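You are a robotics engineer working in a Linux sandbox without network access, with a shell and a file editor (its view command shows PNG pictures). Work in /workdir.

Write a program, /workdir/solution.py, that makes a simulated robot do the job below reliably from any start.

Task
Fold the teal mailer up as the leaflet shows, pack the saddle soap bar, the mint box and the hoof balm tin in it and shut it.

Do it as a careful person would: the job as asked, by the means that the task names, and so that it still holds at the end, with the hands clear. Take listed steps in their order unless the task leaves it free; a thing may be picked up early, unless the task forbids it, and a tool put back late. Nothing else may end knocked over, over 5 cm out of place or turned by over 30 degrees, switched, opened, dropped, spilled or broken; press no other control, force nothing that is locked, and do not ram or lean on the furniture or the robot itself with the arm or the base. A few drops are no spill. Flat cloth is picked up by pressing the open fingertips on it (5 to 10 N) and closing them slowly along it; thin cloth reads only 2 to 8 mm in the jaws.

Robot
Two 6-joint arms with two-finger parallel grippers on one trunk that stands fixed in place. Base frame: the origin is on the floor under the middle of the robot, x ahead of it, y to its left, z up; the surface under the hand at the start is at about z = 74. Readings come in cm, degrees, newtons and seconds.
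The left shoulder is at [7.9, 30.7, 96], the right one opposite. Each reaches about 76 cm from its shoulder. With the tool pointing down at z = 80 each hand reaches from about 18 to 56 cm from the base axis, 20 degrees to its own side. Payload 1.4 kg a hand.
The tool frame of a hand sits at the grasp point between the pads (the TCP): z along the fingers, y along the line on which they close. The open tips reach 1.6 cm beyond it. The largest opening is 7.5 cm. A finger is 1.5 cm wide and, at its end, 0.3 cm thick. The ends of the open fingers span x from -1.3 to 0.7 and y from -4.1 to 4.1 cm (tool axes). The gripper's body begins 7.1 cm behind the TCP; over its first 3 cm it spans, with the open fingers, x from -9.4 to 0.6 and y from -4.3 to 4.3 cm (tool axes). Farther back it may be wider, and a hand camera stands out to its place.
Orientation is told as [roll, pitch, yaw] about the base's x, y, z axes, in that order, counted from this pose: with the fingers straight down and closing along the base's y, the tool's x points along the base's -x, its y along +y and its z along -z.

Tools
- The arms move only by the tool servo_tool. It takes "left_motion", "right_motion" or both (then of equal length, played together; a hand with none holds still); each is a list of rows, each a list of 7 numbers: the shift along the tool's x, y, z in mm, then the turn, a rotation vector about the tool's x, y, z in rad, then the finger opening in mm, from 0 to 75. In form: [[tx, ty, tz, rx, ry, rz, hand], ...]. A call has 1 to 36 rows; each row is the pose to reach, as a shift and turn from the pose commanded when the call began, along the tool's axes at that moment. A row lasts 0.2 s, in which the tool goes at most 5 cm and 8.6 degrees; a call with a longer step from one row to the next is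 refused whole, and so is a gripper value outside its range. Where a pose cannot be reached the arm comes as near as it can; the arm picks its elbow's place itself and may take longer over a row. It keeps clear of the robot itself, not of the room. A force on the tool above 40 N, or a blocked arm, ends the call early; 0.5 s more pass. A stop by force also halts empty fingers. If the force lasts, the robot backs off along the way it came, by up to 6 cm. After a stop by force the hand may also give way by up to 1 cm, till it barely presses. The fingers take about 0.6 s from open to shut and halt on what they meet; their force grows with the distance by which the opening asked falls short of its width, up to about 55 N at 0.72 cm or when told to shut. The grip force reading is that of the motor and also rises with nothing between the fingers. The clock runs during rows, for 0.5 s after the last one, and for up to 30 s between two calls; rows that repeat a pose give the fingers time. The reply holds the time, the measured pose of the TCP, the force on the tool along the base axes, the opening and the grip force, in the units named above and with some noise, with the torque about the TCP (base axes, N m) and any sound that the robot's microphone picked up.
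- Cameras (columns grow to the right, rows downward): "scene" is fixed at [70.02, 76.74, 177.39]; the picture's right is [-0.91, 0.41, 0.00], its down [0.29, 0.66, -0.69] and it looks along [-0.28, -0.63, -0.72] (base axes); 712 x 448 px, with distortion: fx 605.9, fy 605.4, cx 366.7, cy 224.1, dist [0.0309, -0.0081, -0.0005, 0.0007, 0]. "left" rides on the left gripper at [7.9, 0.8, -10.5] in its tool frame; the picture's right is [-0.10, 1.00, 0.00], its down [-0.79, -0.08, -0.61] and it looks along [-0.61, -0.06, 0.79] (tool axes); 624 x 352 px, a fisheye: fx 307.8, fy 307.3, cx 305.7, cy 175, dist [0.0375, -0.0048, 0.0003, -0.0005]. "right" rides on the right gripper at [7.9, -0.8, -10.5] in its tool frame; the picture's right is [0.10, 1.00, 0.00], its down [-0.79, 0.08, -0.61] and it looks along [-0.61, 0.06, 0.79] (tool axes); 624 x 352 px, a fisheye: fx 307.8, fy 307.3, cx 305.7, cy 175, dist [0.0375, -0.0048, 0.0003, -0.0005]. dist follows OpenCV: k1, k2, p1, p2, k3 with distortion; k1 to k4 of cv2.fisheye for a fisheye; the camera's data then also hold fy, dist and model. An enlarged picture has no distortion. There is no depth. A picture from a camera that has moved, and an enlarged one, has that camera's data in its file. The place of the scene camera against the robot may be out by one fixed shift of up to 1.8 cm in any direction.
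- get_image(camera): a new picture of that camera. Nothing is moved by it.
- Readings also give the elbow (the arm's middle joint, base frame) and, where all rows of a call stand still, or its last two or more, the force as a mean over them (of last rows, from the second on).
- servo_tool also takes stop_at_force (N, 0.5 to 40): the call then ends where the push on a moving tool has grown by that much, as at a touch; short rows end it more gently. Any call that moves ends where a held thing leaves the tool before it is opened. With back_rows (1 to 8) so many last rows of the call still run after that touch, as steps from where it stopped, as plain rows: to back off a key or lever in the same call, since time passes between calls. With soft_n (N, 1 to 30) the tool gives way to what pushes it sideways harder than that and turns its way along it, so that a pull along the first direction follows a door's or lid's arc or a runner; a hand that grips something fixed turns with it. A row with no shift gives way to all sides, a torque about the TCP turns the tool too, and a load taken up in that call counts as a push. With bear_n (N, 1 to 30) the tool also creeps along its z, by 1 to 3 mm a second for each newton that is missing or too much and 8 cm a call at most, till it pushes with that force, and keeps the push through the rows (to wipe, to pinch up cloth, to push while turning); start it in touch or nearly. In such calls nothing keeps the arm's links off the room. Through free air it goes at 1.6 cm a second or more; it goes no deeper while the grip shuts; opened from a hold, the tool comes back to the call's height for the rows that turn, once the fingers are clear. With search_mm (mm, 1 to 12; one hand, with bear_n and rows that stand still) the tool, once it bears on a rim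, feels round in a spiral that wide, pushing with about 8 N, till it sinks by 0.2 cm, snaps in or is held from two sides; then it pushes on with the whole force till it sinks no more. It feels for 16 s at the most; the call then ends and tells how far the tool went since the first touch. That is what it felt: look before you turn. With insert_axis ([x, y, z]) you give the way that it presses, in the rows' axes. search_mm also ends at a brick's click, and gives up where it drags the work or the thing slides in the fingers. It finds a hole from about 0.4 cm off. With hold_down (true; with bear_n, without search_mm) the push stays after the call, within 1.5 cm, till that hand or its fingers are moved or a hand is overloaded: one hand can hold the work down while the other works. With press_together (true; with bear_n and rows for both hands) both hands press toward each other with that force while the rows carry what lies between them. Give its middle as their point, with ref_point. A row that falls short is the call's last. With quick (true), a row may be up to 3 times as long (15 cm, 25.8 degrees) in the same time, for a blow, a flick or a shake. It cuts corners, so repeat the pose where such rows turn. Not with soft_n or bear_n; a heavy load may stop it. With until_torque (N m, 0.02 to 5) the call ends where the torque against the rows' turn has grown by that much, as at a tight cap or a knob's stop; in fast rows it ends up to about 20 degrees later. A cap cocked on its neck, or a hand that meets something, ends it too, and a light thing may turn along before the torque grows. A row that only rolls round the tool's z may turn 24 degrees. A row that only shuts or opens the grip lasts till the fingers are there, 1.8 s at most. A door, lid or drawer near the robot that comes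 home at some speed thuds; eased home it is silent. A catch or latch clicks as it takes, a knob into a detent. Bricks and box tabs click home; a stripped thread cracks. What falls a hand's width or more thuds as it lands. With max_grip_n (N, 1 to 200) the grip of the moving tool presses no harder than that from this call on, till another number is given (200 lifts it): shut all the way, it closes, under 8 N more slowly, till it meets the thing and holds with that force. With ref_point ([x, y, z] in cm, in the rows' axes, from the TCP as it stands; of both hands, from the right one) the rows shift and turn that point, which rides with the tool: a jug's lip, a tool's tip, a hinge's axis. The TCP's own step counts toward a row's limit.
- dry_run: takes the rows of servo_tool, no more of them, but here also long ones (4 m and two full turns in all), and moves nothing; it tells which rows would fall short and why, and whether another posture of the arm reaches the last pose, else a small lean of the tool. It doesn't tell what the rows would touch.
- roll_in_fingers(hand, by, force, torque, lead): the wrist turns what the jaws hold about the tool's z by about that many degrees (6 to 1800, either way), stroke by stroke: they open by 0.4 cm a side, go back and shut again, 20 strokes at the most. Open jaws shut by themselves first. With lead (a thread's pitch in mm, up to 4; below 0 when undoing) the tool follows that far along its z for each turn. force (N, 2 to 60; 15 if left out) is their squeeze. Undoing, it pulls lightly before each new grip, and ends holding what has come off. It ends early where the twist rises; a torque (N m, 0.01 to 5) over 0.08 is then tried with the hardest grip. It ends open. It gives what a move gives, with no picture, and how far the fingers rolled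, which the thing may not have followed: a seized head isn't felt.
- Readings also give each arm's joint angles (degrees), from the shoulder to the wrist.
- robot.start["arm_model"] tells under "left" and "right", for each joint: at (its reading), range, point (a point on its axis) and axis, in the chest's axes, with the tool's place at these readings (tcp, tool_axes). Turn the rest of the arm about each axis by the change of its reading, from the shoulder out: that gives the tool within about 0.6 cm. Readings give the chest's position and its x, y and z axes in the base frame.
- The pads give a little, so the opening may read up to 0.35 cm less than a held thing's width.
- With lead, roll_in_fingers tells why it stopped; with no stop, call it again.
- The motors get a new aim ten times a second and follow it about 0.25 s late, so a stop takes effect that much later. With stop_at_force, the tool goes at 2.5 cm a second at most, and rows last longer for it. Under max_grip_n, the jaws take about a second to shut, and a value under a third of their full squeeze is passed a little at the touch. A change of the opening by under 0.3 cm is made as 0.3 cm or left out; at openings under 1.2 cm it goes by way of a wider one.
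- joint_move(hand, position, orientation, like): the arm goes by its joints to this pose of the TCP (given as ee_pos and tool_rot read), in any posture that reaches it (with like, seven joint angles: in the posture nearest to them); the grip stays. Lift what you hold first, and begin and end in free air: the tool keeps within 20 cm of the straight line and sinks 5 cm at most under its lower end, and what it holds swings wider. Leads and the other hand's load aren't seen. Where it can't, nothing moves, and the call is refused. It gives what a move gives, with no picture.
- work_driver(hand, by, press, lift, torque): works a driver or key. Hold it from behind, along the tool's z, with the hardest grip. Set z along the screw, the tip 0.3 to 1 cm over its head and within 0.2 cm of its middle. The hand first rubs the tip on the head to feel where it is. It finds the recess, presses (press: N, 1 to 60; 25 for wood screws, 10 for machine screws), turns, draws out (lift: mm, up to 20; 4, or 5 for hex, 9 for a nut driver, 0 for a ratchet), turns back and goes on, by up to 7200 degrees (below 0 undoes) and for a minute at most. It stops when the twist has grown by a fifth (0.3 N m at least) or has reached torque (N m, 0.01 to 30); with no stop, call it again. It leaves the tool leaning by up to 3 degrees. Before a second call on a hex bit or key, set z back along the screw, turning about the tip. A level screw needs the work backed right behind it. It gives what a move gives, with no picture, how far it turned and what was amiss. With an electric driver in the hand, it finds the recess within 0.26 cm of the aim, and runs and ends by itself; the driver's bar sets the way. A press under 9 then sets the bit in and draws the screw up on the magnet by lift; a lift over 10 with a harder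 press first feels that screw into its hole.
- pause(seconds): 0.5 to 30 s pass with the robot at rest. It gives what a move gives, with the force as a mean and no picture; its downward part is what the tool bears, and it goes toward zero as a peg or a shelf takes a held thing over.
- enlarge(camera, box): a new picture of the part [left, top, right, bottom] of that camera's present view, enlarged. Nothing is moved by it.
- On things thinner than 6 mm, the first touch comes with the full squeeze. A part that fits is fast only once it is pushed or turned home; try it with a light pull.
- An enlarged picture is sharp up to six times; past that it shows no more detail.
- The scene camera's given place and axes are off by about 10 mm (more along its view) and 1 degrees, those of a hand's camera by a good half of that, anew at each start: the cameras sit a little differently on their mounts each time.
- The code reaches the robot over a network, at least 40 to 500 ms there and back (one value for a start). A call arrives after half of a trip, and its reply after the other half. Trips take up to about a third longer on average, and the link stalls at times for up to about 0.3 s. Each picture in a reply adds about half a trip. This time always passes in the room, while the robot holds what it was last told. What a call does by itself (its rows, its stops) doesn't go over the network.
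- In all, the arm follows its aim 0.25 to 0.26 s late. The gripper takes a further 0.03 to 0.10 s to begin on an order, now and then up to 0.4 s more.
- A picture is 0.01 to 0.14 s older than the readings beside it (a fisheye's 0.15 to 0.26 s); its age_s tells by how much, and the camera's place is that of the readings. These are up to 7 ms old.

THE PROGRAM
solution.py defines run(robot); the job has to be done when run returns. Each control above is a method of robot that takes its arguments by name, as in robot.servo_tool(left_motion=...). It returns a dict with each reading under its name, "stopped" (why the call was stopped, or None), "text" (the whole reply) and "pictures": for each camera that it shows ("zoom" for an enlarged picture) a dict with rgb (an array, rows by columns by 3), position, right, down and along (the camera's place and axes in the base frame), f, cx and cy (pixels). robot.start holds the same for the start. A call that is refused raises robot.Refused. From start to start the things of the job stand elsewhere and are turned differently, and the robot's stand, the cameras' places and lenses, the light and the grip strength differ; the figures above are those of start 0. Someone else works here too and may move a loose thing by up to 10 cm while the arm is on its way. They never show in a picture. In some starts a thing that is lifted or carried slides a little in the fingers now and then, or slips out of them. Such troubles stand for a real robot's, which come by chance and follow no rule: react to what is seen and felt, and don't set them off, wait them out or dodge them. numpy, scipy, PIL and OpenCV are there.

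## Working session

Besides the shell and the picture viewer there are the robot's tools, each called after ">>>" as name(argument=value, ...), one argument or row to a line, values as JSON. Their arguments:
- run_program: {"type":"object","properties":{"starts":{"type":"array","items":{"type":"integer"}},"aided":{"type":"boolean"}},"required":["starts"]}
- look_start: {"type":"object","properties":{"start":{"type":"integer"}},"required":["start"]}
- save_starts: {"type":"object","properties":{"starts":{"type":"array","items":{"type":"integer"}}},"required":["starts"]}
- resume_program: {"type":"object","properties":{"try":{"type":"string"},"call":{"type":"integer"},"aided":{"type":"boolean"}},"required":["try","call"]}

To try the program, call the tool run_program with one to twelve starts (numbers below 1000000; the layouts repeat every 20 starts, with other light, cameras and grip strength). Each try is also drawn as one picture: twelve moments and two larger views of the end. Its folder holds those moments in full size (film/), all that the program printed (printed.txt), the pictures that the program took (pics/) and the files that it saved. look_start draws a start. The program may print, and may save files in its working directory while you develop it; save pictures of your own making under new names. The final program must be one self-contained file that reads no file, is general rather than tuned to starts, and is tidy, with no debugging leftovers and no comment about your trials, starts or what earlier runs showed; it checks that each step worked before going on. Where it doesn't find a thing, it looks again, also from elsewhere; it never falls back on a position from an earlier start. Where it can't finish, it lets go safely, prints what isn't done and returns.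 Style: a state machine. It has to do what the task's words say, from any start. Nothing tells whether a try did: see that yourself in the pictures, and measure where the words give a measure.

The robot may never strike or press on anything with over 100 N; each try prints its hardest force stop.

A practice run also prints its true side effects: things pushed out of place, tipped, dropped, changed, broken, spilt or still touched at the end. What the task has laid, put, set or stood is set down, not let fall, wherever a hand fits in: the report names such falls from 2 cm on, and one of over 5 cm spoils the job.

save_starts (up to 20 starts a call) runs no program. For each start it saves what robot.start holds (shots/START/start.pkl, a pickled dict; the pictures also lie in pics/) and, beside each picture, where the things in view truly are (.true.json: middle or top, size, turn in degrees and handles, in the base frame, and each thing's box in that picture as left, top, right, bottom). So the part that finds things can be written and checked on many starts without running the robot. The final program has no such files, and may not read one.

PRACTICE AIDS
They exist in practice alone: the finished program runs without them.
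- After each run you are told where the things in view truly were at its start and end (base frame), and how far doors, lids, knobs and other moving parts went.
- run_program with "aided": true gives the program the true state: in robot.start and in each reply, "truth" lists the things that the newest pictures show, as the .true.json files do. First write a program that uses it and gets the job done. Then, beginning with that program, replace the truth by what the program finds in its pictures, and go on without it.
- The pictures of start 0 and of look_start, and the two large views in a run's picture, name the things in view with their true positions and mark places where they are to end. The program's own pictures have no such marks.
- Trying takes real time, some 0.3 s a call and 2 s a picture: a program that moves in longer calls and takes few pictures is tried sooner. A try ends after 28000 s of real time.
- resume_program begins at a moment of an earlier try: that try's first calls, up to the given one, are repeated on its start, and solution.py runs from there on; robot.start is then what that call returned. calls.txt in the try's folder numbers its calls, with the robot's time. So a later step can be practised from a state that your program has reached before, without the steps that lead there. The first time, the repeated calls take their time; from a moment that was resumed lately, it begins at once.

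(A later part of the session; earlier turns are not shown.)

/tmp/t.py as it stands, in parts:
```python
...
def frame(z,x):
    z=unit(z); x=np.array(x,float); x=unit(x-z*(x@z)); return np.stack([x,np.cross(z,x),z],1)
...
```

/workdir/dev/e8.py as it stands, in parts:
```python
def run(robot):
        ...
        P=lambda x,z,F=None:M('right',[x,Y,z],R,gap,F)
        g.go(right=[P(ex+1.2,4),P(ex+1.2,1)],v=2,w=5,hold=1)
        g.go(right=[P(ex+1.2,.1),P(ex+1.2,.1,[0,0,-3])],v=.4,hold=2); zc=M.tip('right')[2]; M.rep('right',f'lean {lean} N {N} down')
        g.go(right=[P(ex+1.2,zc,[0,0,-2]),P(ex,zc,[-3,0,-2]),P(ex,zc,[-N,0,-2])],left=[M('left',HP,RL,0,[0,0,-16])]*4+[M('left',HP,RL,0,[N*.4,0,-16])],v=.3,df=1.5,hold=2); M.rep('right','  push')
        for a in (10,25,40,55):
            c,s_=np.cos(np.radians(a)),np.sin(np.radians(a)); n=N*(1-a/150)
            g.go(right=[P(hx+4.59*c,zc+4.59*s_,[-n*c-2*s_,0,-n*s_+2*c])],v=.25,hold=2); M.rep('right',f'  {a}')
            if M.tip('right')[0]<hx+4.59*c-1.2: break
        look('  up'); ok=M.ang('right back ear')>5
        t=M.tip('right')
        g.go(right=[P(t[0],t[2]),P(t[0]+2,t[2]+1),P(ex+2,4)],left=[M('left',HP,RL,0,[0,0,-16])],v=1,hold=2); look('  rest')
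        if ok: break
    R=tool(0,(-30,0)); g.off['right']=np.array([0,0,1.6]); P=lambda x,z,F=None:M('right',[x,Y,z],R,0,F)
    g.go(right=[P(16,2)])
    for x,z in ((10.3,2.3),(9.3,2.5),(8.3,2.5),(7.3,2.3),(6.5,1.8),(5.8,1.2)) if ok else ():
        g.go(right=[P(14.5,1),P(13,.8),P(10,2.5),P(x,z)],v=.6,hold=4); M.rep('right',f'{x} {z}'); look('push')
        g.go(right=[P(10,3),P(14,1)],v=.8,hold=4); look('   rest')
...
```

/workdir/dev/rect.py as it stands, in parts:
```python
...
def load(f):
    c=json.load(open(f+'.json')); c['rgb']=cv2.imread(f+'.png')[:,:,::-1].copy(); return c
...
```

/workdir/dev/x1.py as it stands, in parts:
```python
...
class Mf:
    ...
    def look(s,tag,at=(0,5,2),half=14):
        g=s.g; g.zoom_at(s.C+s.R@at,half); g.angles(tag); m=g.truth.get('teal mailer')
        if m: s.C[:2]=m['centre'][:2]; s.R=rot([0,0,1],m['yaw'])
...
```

View /workdir/view/a.png

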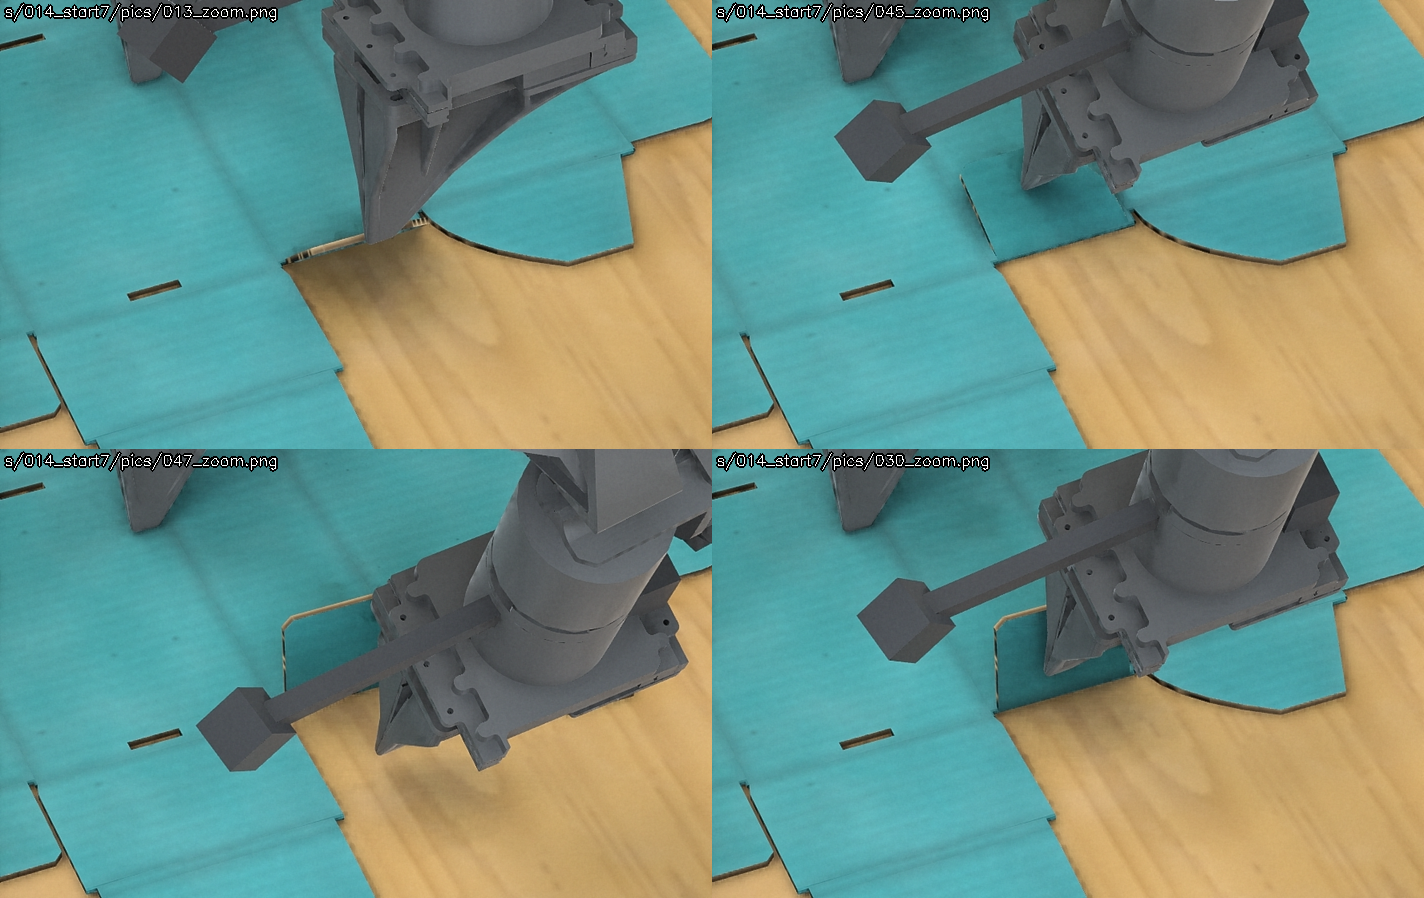

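```bash
mkdir -p /workdir/src; cd /workdir; cat > src/a_base.py <<'E'
"""Folds the teal mailer, packs the soap, the mint box and the tin in it and shuts it.

Lengths are in cm, angles in degrees, forces in N. The mailer's frame has its origin on the table
under the middle of the base, X to the right, Y toward the lid and Z up.
"""
from collections import namedtuple

import cv2
import numpy as np
from scipy.optimize import least_squares
from scipy.spatial.transform import Rotation

TABLE = 74.0
HANDS = ('left', 'right')
SIDE = {'left': -1, 'right': 1}
OTHER = {'left': 'right', 'right': 'left'}
EX, EY, EZ = np.eye(3)


class Setback(Exception):
    """A step did not work out; it may be tried again after a new look."""


# ---------------------------------------------------------------- geometry

def vec(*values):
    return np.array(values, float)


def unit(v):
    return np.asarray(v, float) / (np.linalg.norm(v, axis=-1, keepdims=True) + 1e-12)


def sind(angle):
    return np.sin(np.radians(angle))


def cosd(angle):
    return np.cos(np.radians(angle))


def wrap(angle, period=360):
    return (angle + period / 2) % period - period / 2


def rotvec(v):
    return Rotation.from_rotvec(v, degrees=True).as_matrix()


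def logrot(R):
    return Rotation.from_matrix(R).as_rotvec(degrees=True)


def rot(axis, angle):
    return rotvec(np.multiply.outer(angle, axis))


DOWN = np.diag([-1.0, 1.0, -1.0])


def tool(yaw=0.0, lean=(0.0, 0.0)):
    """Attitude in the mailer's frame. At yaw 0 the camera is at the front and the fingers close
    along X; lean tells by how many degrees the tips then point toward X and Y."""
    return rotvec([lean[1], -lean[0], 0]) @ rot(EZ, yaw + 90) @ DOWN


# ---------------------------------------------------------------- arms

JOINT_LOW = vec(-148, -88, 2, -88, 2, -118)
JOINT_HIGH = vec(173, 118, 175, 88, 178, 118)
STIFFNESS = np.radians(vec(80, 80, 80, 10, 10, 10))     # N m per degree
DEAD_BAND = vec(0.38, 1.15, 0.87, 0.85, 0.9, 0.9)       # by so much friction holds a joint back
DROOP = vec(0, 0.1, 0.14, 0.1, 0, 0)
BACKLASH = vec(0.2, 0.12, 0.06, 0.1, 0.1, 0.08)
UPPER_ARM, FOREARM, WRIST_LINK, HAND_LINK = 26.4, vec(24.5, 0, 6), 7.4, vec(4.4, 0, 16.63)
LINK_MASSES = vec(1.3, 1.0, 0.45, 0.4, 0.6)
FLANGE = np.array([[0, 0, 1.0], [0, 1, 0], [-1, 0, 0]])
TIP = vec(0, 0, 1.6)

Chain = namedtuple('Chain', 'tcp R origins axes')


def arm_base(side):
    return vec(6, -30 * side, 96)


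def forward(side, q):
    """The tool's pose and each joint's origin and axis for angles q (..., 6)."""
    q1, q2, q3, q4, q5, q6 = np.moveaxis(np.asarray(q, float), -1, 0)
    R1 = rot(EZ, side * q1)
    R3 = R1 @ rot(EY, q2 + q3 - 90)
    R4 = R3 @ rot(EY, q4)
    R5 = R4 @ rot(EZ, -side * (q5 - 90))
    R = R5 @ rot(EX, side * q6) @ FLANGE
    shoulder = arm_base(side) + 2 * R1[..., 0]
    elbow = shoulder + UPPER_ARM * (R1 @ rot(EY, q2))[..., 2]
    knuckle = elbow + R3 @ FOREARM
    wrist = knuckle + WRIST_LINK * R4[..., 0]
    origins = [shoulder - 2 * R1[..., 0], shoulder, elbow, knuckle, wrist, wrist]
    axes = [side * R1[..., 2], R1[..., 1], R1[..., 1], R1[..., 1], -side * R4[..., 2], side * R5[..., 0]]
    return Chain(wrist + R @ HAND_LINK, R, np.stack(origins, -2), np.stack(axes, -2))


def inverse(side, tcp, R):
    """Joint angles for a pose of the tool, and their least distance from a limit (below 0: out of reach)."""
    wrist = tcp - R @ HAND_LINK - arm_base(side)
    swing = np.degrees(np.arctan2(wrist[1], wrist[0]))
    pitch, yaw, roll = Rotation.from_matrix(rot(EZ, -swing) @ R @ FLANGE.T).as_euler('YZX', degrees=True)
    out = np.hypot(*wrist[:2]) - 2 - WRIST_LINK * cosd(pitch)
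    up = wrist[2] + WRIST_LINK * sind(pitch)
    span, fore = np.hypot(out, up), np.linalg.norm(FOREARM)

    def corner(a, b, c):
        return np.degrees(np.arccos(np.clip((a * a + b * b - c * c) / (2 * a * b), -1, 1)))

    q2 = 90 - np.degrees(np.arctan2(up, out)) - corner(UPPER_ARM, span, fore)
    q3 = 180 - corner(UPPER_ARM, fore, span) + np.degrees(np.arctan2(FOREARM[2], FOREARM[0]))
    q = vec(side * swing, q2, q3, pitch - q2 - q3 + 90, 90 - side * yaw, side * roll)
    return q, min((q - JOINT_LOW).min(), (JOINT_HIGH - q).min(), 4 * (UPPER_ARM + fore - span - 0.5))


def joint_torques(chain, point, force):
    """N m at each joint for a force at a point."""
    return (chain.axes * np.cross(point - chain.origins, force)).sum(-1) / 100


def weight_torques(chain):
    _, shoulder, elbow, knuckle, wrist, _ = chain.origins
    centres = [(shoulder + elbow) / 2, (elbow + knuckle) / 2, knuckle, wrist, wrist + 8 * chain.R[:, 2]]
    return sum(joint_torques(chain, centre, -9.81 * mass * EZ) * (np.arange(6) <= last)
               for centre, mass, last in zip(centres, LINK_MASSES, (1, 2, 2, 3, 5)))


class Arm:
    """What lies between an arm's readings and its true pose: joint offsets, sag and the camera's seat."""

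    PRIOR = np.r_[np.zeros(6), 0, 0.1, 0.3, 0.3, 0.3, 0, np.zeros(6)]
    SPREAD = np.r_[1, 1, 1.5, 3, 3, 3, 1e-3, 0.15, 0.3, 0.5, 0.5, 1e-3, 0.4, 0.4, 0.4, 0.7, 0.7, 0.7]

    def __init__(self, hand, start):
        self.side = SIDE[hand]
        self.errors = self.PRIOR.copy()
        chain, picture = forward(self.side, read_joints(start, hand)), start['pictures'][hand]
        self.seat = chain.R.T @ (picture['position'] - chain.tcp), chain.R.T @ picture_axes(picture)

    def deviation(self, q, lead):
        sag = self.errors[6:12] * weight_torques(forward(self.side, q))
        return self.errors[:6] + sag - BACKLASH * lead / DEAD_BAND

    def camera(self, q_true):
        chain = forward(self.side, q_true)
        position, axes = self.seat[0] + self.errors[12:15], self.seat[1] @ rotvec(self.errors[15:])
        return chain.tcp + chain.R @ position, chain.R @ axes


def read_joints(reply, hand):
    return np.array(reply[hand + '_joint angles'], float)[[0, 1, 3, 4, 5, 6]]


def picture_axes(picture):
    return Rotation.from_matrix(np.stack([picture[k] for k in ('right', 'down', 'along')], 1)).as_matrix()


E
cat > src/b_model.py <<'E'
# ---------------------------------------------------------------- the mailer

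CARD = 0.27
HALF_WIDTH, HALF_DEPTH, HEIGHT = 9.33, 5.15, 6.3
EAR_HINGE, EAR_END = 8.99, 13.58
WING_HINGE, WING_END = 8.21, 13.5
FRONT_END, LID_HINGE, TUCK_HINGE, TUCK_END = 11.39, 11.44, 21.48, 27.12
TOP_HINGE, INNER_HINGE, INNER_END = 15.63, 16.3, 22.23

Panel = namedtuple('Panel', 'parent pivot axis outline')


def mailer_panels():
    """The blank's panels, parents first, with their outlines as they lie flat."""
    panels = {}

    def add(name, parent, pivot, axis, outline):
        panels[name] = Panel(parent, vec(*pivot, CARD / 2), vec(*axis, 0), np.array(outline, float))

    def both(half):
        return half + [(-x, y) for x, y in half[::-1]]

    add('base', None, (0, 0), (1, 0), both([(HALF_WIDTH, -HALF_DEPTH), (HALF_WIDTH, HALF_DEPTH)]))
    add('front', 'base', (0, -HALF_DEPTH), (-1, 0),
        both([(0.3, -10.34), (0.8, -10.6), (1.12, -FRONT_END), (EAR_HINGE, -FRONT_END), (EAR_HINGE, -HALF_DEPTH)]))
    add('back', 'base', (0, HALF_DEPTH), (1, 0), both([(EAR_HINGE, HALF_DEPTH), (EAR_HINGE, LID_HINGE)]))
    add('lid', 'back', (0, LID_HINGE), (1, 0), both([(WING_HINGE, LID_HINGE), (WING_HINGE, TUCK_HINGE)]))
    add('tuck', 'lid', (0, TUCK_HINGE), (1, 0),
        both([(7.68, TUCK_HINGE), (7.68, 24.9), (7.52, 25.75), (7.0, 26.52), (6.28, 26.98), (5.5, TUCK_END)]))
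    ear = [(EAR_HINGE, 5.5), (13.2, 5.5), (EAR_END, 5.88), (EAR_END, 9.62), (11.15, 11.04), (EAR_HINGE, 11.18)]
    flaps = [
        ('front ear', 'front', EAR_HINGE, [(x, -y) for x, y in ear[::-1]]),
        ('back ear', 'back', EAR_HINGE, ear),
        ('wing', 'lid', WING_HINGE, [(WING_HINGE, 11.78), (9.43, 12.02), (10.68, 12.72), (11.78, 13.7),
                                     (12.8, 14.95), (WING_END, 16), (WING_END, 18.8), (WING_HINGE, 20.78)]),
        ('outer', 'base', HALF_WIDTH, [(HALF_WIDTH, -HALF_DEPTH), (9.8, -5.28), (TOP_HINGE, -5.28),
                                       (TOP_HINGE, 5.28), (9.8, 5.28), (HALF_WIDTH, HALF_DEPTH)]),
        ('top', '{} outer', TOP_HINGE, [(TOP_HINGE, -4.86), (INNER_HINGE, -4.83),
                                        (INNER_HINGE, 4.83), (TOP_HINGE, 4.86)]),
        ('inner', '{} top', INNER_HINGE, [(INNER_HINGE, -4.83), (INNER_END, -4.5),
                                          (INNER_END, 4.5), (INNER_HINGE, 4.83)])]
    for hand, side in SIDE.items():
        for name, parent, hinge, outline in flaps:
            add(f'{hand} {name}', parent.format(hand), (side * hinge, 0), (0, -side),
                [(side * x, y) for x, y in outline[::side]])
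    return panels


PANELS = mailer_panels()
NAMES = list(PANELS)
CHART_SCALE, CHART_HALF = 40, 30


def panel_chart():
    """A raster of the flat blank that holds each panel's number, and -1 beside the card."""
    chart = np.full((2 * CHART_HALF * CHART_SCALE,) * 2, -1, np.int16)
    for number, panel in reversed(list(enumerate(PANELS.values()))):
        cv2.fillPoly(chart, [np.round((panel.outline + CHART_HALF) * CHART_SCALE).astype(np.int32)], number)
    return chart


CHART = panel_chart()


def panel_at(points):
    cell = np.clip((points[..., :2] + CHART_HALF) * CHART_SCALE + 0.5, 0, len(CHART) - 1).astype(int)
    return CHART[cell[..., 1], cell[..., 0]]


def rim_samples(step=0.45):
    """Points on both faces along all panels' rims: panel number, place on the flat blank, direction."""
    rows = []
    for number, panel in enumerate(PANELS.values()):
        for a, b in zip(panel.outline, np.roll(panel.outline, -1, 0)):
            count = int(np.linalg.norm(b - a) / step)
            rows += [(number, *(a + (b - a) * (i + 0.5) / count), z, *unit(b - a), 0)
                     for i in range(count) for z in (0, CARD)]
    rows = np.array(rows)
    rows = rows[(np.abs(rows[:, 1]) < INNER_END - 0.1) | (np.abs(rows[:, 2]) > 1.3)]      # the tabs are white
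    return rows[:, 0].astype(int), rows[:, 1:4], rows[:, 4:]


RIM_PANEL, RIM_POINT, RIM_DIRECTION = rim_samples()


class Mailer:
    """The mailer's place on the table (x, y, yaw) and the angle of each crease."""

    def __init__(self, values):
        self.values = {**dict.fromkeys(NAMES[1:], 0.0), **values}
        self.R, self.origin = rot(EZ, self['yaw']), vec(self['x'], self['y'], TABLE)
        frames = {}
        for name, panel in PANELS.items():
            R, t = frames.get(panel.parent, (self.R, self.origin))
            fold = rot(panel.axis, self[name]) if panel.parent else np.eye(3)
            frames[name] = R @ fold, t + R @ (panel.pivot - fold @ panel.pivot)
        self.turns, self.shifts = (np.array(part) for part in zip(*frames.values()))

    def __getitem__(self, key):
        return self.values[key]

    def but(self, changes):
        return Mailer({**self.values, **changes})

    def world(self, point):
        return self.origin + np.asarray(point, float) @ self.R.T

    def local(self, point):
        return (point - self.origin) @ self.R

    def place(self, numbers, points):
        """Where points of the flat blank, each on its panel, now are in the room."""
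        return np.einsum('...ij,...j->...i', self.turns[numbers], points) + self.shifts[numbers]

    def cast(self, eye, rays):
        """For each ray: the distance to the card, and whether it meets a teal face there and not a cut edge."""
        eyes = np.einsum('pi,pij->pj', eye - self.shifts, self.turns)[:, None]
        rays = np.einsum('ni,pij->pnj', rays, self.turns)
        faces = (vec(0, CARD)[:, None, None] - eyes[..., 2]) / (rays[..., 2] + 1e-9)
        near, far = faces.min(0), faces.max(0)
        first, second = (panel_at(eyes + rays * t[..., None]) for t in (near, far))
        own = np.arange(len(NAMES))[:, None]
        distance = np.where(first == own, near, np.where(second == own, far, np.inf))
        distance[near <= 0] = np.inf
        hit, column = distance.argmin(0), np.arange(rays.shape[1])
        distance = distance[hit, column]
        return distance, np.isfinite(distance) & (first[hit, column] >= 0)


# ---------------------------------------------------------------- pictures

class View:
    """A hand camera's picture with the camera's pose and the joint readings that go with it."""

    def __init__(self, hand, picture, q, lead, pose):
        self.hand, self.q, self.lead = hand, q, lead
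        self.eye, self.axes = pose
        self.focal, self.centre = vec(picture['f'], picture['fy']), vec(picture['cx'], picture['cy'])
        self.lens = np.r_[np.asarray(picture['dist'])[::-1], 1]
        self.rgb = np.asarray(picture['rgb'])
        colour = self.rgb.astype(np.float32)
        red, green, blue = np.moveaxis(colour, -1, 0)
        bright = colour.mean(-1)
        self.teal = ((green + blue) / 2 - red) / (bright + 20)
        grey = (np.ptp(cv2.blur(colour, (3, 3)), axis=-1) < 0.2 * bright + 8) & (bright < 130)
        robot = cv2.morphologyEx(grey.astype(np.uint8), cv2.MORPH_OPEN, np.ones((5, 5), np.uint8))
        self.hidden = cv2.dilate(robot, np.ones((7, 7), np.uint8)).astype(np.float32)

    def project(self, points, pose=None):
        eye, axes = pose or (self.eye, self.axes)
        p = (points - eye) @ axes
        off = np.linalg.norm(p[..., :2], axis=-1, keepdims=True) + 1e-9
        angle = np.minimum(np.arctan2(off, p[..., 2:]), 1.6)
        return self.centre + self.focal * p[..., :2] / off * angle * np.polyval(self.lens, angle ** 2)

    def rays(self, pixels):
        p = (pixels - self.centre) / self.focal
        off = angle = np.linalg.norm(p, axis=-1, keepdims=True) + 1e-9
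        for _ in range(5):
            angle = off / np.polyval(self.lens, np.minimum(angle, 1.6) ** 2)
        return np.concatenate([p / off * np.sin(angle), np.cos(angle)], -1) @ self.axes.T


def sample(image, pixels, outside=np.nan):
    pixels = np.ascontiguousarray(pixels, np.float32)
    return cv2.remap(image, pixels, None, cv2.INTER_LINEAR, borderMode=cv2.BORDER_CONSTANT, borderValue=outside)


Edges = namedtuple('Edges', 'index target normal offset found')


def match_edges(view, mailer, reach, chosen=None):
    """Where the teal ends in the picture, within reach pixels of each rim point that should show it."""
    index = np.arange(len(RIM_PANEL)) if chosen is None else np.flatnonzero(chosen)
    points = mailer.place(RIM_PANEL[index], RIM_POINT[index])
    pixels = view.project(points)
    along = view.project(mailer.place(RIM_PANEL[index], RIM_POINT[index] + 0.1 * RIM_DIRECTION[index])) - pixels
    normal = unit(along)[:, ::-1] * [1, -1]
    sides = np.concatenate([pixels - 0.7 * normal, pixels + 0.7 * normal])
    distance, teal = (part.reshape(2, -1) for part in mailer.cast(view.eye, view.rays(sides)))
    keep = (teal[0] != teal[1]) & (distance.min(0) > np.linalg.norm(points - view.eye, axis=1) - 0.6)
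    keep &= (sample(view.hidden, pixels[None], 1)[0] < 0.5) & (np.linalg.norm(along, axis=1) > 0.2)
    index, pixels, normal = index[keep], pixels[keep], (normal * np.where(teal[:1].T, 1, -1))[keep]
    if not len(index):
        return Edges(index, pixels, normal, np.zeros(0), np.zeros(0, bool))
    steps = np.arange(-reach - 2.5, reach + 2.6, 0.5)
    profile = np.nan_to_num(sample(view.teal, pixels[:, None] + normal[:, None] * steps[:, None]))
    drop = profile[:, :-4] - profile[:, 4:]
    score = np.where(profile[:, :-10] > 0.2, drop[:, 3:-3], 0) * (1 - 0.3 * np.abs(steps[5:-5]) / reach)
    best, row = score.argmax(1), np.arange(len(index))
    before, peak, after = (drop[row, best + k] for k in (2, 3, 4))
    offset = steps[5:-5][best] + 0.25 * np.clip((before - after) / np.minimum(before - 2 * peak + after, -1e-6), -2, 2)
    return Edges(index, pixels + normal * offset[:, None], normal, offset, score[row, best] > 0.1)


def edge_errors(view, mailer, edges, pose=None):
    pixels = view.project(mailer.place(RIM_PANEL[edges.index], RIM_POINT[edges.index]), pose)
    return ((pixels - edges.target) * edges.normal).sum(1)[edges.found]


def robust_step(errors, x, spread, scale):
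    """Two reweighted Gauss-Newton steps on errors(x), with x held near 0 by its spread; also x's information."""
    for _ in range(2):
        error = errors(x)
        jacobian = np.stack([(errors(x + step) - error) / 0.01 for step in 0.01 * np.eye(len(x))], 1)
        weighted = jacobian.T / (1 + (error / scale) ** 2) / (4 * scale) ** 2
        information = weighted @ jacobian
        x = x - np.linalg.solve(information + np.diag(spread ** -2.0), weighted @ error + x / spread ** 2)
    return x, information


def nudged(pose, x):
    return pose[0] + x[:3], rotvec(x[3:]) @ pose[1]


def fit_camera(view, mailer):
    """Moves the view's camera till the mailer fits its picture; gives the count of edge points that agree."""
    start, x = (view.eye, view.axes), np.zeros(6)
    for reach in (36, 28, 20, 14, 9, 5, 3, 2):
        edges = match_edges(view, mailer, reach)
        x, view.information = robust_step(lambda y: edge_errors(view, mailer, edges, nudged(start, y)),
                                          x, vec(2, 2, 2, 5, 5, 5), max(reach / 4, 0.6))
        view.eye, view.axes = nudged(start, x)
    agree = (np.abs(edge_errors(view, mailer, edges)) < 1.2).sum()
    return agree if agree > 0.7 * len(edges.index) else 0


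MAP_X, MAP_Y = np.arange(0, 90, 0.5), np.arange(-75, 75, 0.5)
MAP_POINTS = np.stack([*np.meshgrid(MAP_X, MAP_Y), np.full((len(MAP_Y), len(MAP_X)), TABLE)], -1)


def search_blank(views):
    """The flat blank's rough place, by sliding its shape over the pictures as laid on the table."""
    evidence = 0
    for view in views:
        pixels = view.project(MAP_POINTS)
        evidence = evidence + np.clip(5 * sample(view.teal, pixels, 0), -1, 1) * (sample(view.hidden, pixels, 1) < 0.5)
    evidence = np.pad(evidence.astype(np.float32), 60)
    grid = np.stack([*np.meshgrid(*[np.arange(-60, 61) * 0.5] * 2), np.zeros((121, 121))], -1)
    results = []
    for yaw in range(-180, 180, 4):
        shape = (panel_at(grid @ rot(EZ, yaw)) >= 0).astype(np.float32)
        scores = cv2.matchTemplate(evidence, 2 * shape - cv2.dilate(shape, np.ones((13, 13))), cv2.TM_CCORR)
        _, score, _, (column, row) = cv2.minMaxLoc(scores)
        results.append((score / shape.sum(), MAP_X[column], MAP_Y[row], yaw))
    score, x, y, yaw = max(results)
    return Mailer({'x': x, 'y': y, 'yaw': yaw}) if score > 0.3 else None


def calibrate(arms, views, mailer):
    """Fits both arms' errors and the blank's place to views whose cameras were fitted to that blank.
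    Gives the blank and each view's misfit; the views' cameras are moved along with the blank."""
    whiten = [np.linalg.cholesky(np.linalg.inv(np.linalg.inv(view.information + 1e-3 * np.eye(6))
                                               + np.diag(vec(0.05, 0.05, 0.05, 0.12, 0.12, 0.12) ** 2))).T
              for view in views]
    seen = [(mailer.local(view.eye), mailer.R.T @ view.axes) for view in views]

    def misfits(x):
        for arm, errors in zip(arms.values(), x[3:].reshape(2, -1)):
            arm.errors = Arm.PRIOR + errors * Arm.SPREAD
        origin, R, rows = vec(x[0], x[1], TABLE), rot(EZ, x[2]), []
        for view, (eye, axes), weight in zip(views, seen, whiten):
            arm = arms[view.hand]
            view.eye, view.axes = origin + R @ eye, R @ axes
            eye, axes = arm.camera(view.q + arm.deviation(view.q, view.lead))
            rows.append(weight @ np.r_[eye - view.eye, logrot(axes @ view.axes.T)])
        return np.array(rows)

    first = np.r_[mailer['x'], mailer['y'], mailer['yaw'],
                  np.ravel([(arm.errors - Arm.PRIOR) / Arm.SPREAD for arm in arms.values()])]
    x = least_squares(lambda y: np.r_[misfits(y).ravel(), y[3:]], first, method='lm', ftol=1e-4).x
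    return mailer.but({'x': x[0], 'y': x[1], 'yaw': x[2]}), np.sqrt((misfits(x) ** 2).mean(1))


E
cat > /tmp/c.py <<'E'
exec(open('src/a_base.py').read()); exec(open('src/b_model.py').read())
import pickle,time
np.set_printoptions(precision=2,suppress=True,linewidth=170)
for s in (7,18):
    st=pickle.load(open(f'shots/{s}/start.pkl','rb')); P=pickle.load(open(f'runs/006_start{s}/views.pkl','rb'))
    arms={h:Arm(h,st) for h in HANDS}; V=[]
    for h,pic,r,lead in P:
        q=read_joints(r,h); V.append(View(h,pic,q,lead,arms[h].camera(q+arms[h].deviation(q,lead))))
    t=time.time(); m=search_blank([V[0],V[12]]); print(m.values['x'],m['y'],m['yaw'],time.time()-t)
    t=time.time(); n=[fit_camera(v,m) for v in V]; print(np.array(n),time.time()-t)
    V=[v for v,k in zip(V,n) if k>40]
    t=time.time(); m,mis=calibrate(arms,V,m); print(m['x'],m['y'],m['yaw'],mis,time.time()-t)
    for h in HANDS: print(arms[h].errors)
    E=[]
    for v in V:
        a=arms[v.hand]; e,ax=a.camera(v.q+a.deviation(v.q,v.lead)); ch=forward(a.side,v.q+a.deviation(v.q,v.lead)); tip=ax.T@(ch.tcp+ch.R@TIP-e); E.append(v.eye+v.axes@tip-e-ax@tip)
    print('tip err rms',np.sqrt((np.array(E)**2).mean(0)),np.abs(E).max(0))
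E
python3 /tmp/c.py
```

```text
36.5 -1.5 -92 0.22594285011291504
[370 245 298 302 232 281 232 243 215 256 274  51 390 238 302 311 281 279 278 238 248 221 218   0] 3.300833225250244
38.52053596613928 -0.8322265040536961 -89.69937255495124 [0.7  0.34 0.81 0.68 0.49 0.37 0.82 0.47 0.71 0.32 0.77 0.96 0.98 0.26 0.85 1.07 0.52 0.47 0.73 0.71 0.66 0.66 1.04] 1.595543384552002
[-0.37  1.07 -1.23  1.07  0.9   0.75  0.   -0.03  0.08  0.56  0.53  0.    0.32  0.2  -0.56  0.37 -0.02 -0.21]
[ 0.85  0.39 -0.91 -1.24  1.13 -4.07  0.   -0.01  0.2   0.17  0.3   0.    0.87 -0.24 -0.47 -0.48 -0.02 -0.14]
tip err rms [0.09 0.09 0.08] [0.36 0.28 0.21]
32.5 -4.5 -108 0.2110002040863037
[381 209 365 305 220 204 218 209 243 295 324  63 368 208 198 267 209 214 205 247 260 210 201   0] 2.891594886779785
33.26320127810394 -4.5409808158626905 -106.66070382856716 [0.68 0.59 0.57 0.63 0.7  0.7  0.83 0.53 0.67 0.56 0.51 0.97 0.89 0.66 1.   0.74 0.58 0.54 0.48 0.44 0.61 0.97 0.69] 1.4772388935089111
[-0.02  1.26 -1.24  2.22  0.33 -2.21  0.   -0.05  0.11  0.63  0.53  0.    0.43  0.21 -0.29 -0.97  0.26  0.2 ]
[ 0.    0.7  -0.91  0.8   0.33 -0.81  0.   -0.04  0.27  0.42  0.03  0.   -0.09  0.07  0.54 -0.36 -0.53 -0.53]
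tip err rms [0.12 0.21 0.12] [0.46 0.93 0.49]
```

```bash
cd /workdir; ls; ls dev src runs
```

```text
dev
pics
runs
shots
solution.py
src
start0
view
dev:
e1.py
e2.py
e3.py
e4.py
e5.py
e6.py
e7.py
e8.py
e9.py
kin0.py
lib0.py
montage.py
rect.py
rig1.py
rig2.py
vis0.py
x0.py
x1.py

runs:
002_start11
003_start13
004_start11
005_start18
005_start7
006_start18
006_start7
007_start7
008_start7
009_start7
010_start7
011_start7
012_start7
013_start7
014_start7
015_start7

src:
a_base.py
b_model.py
```

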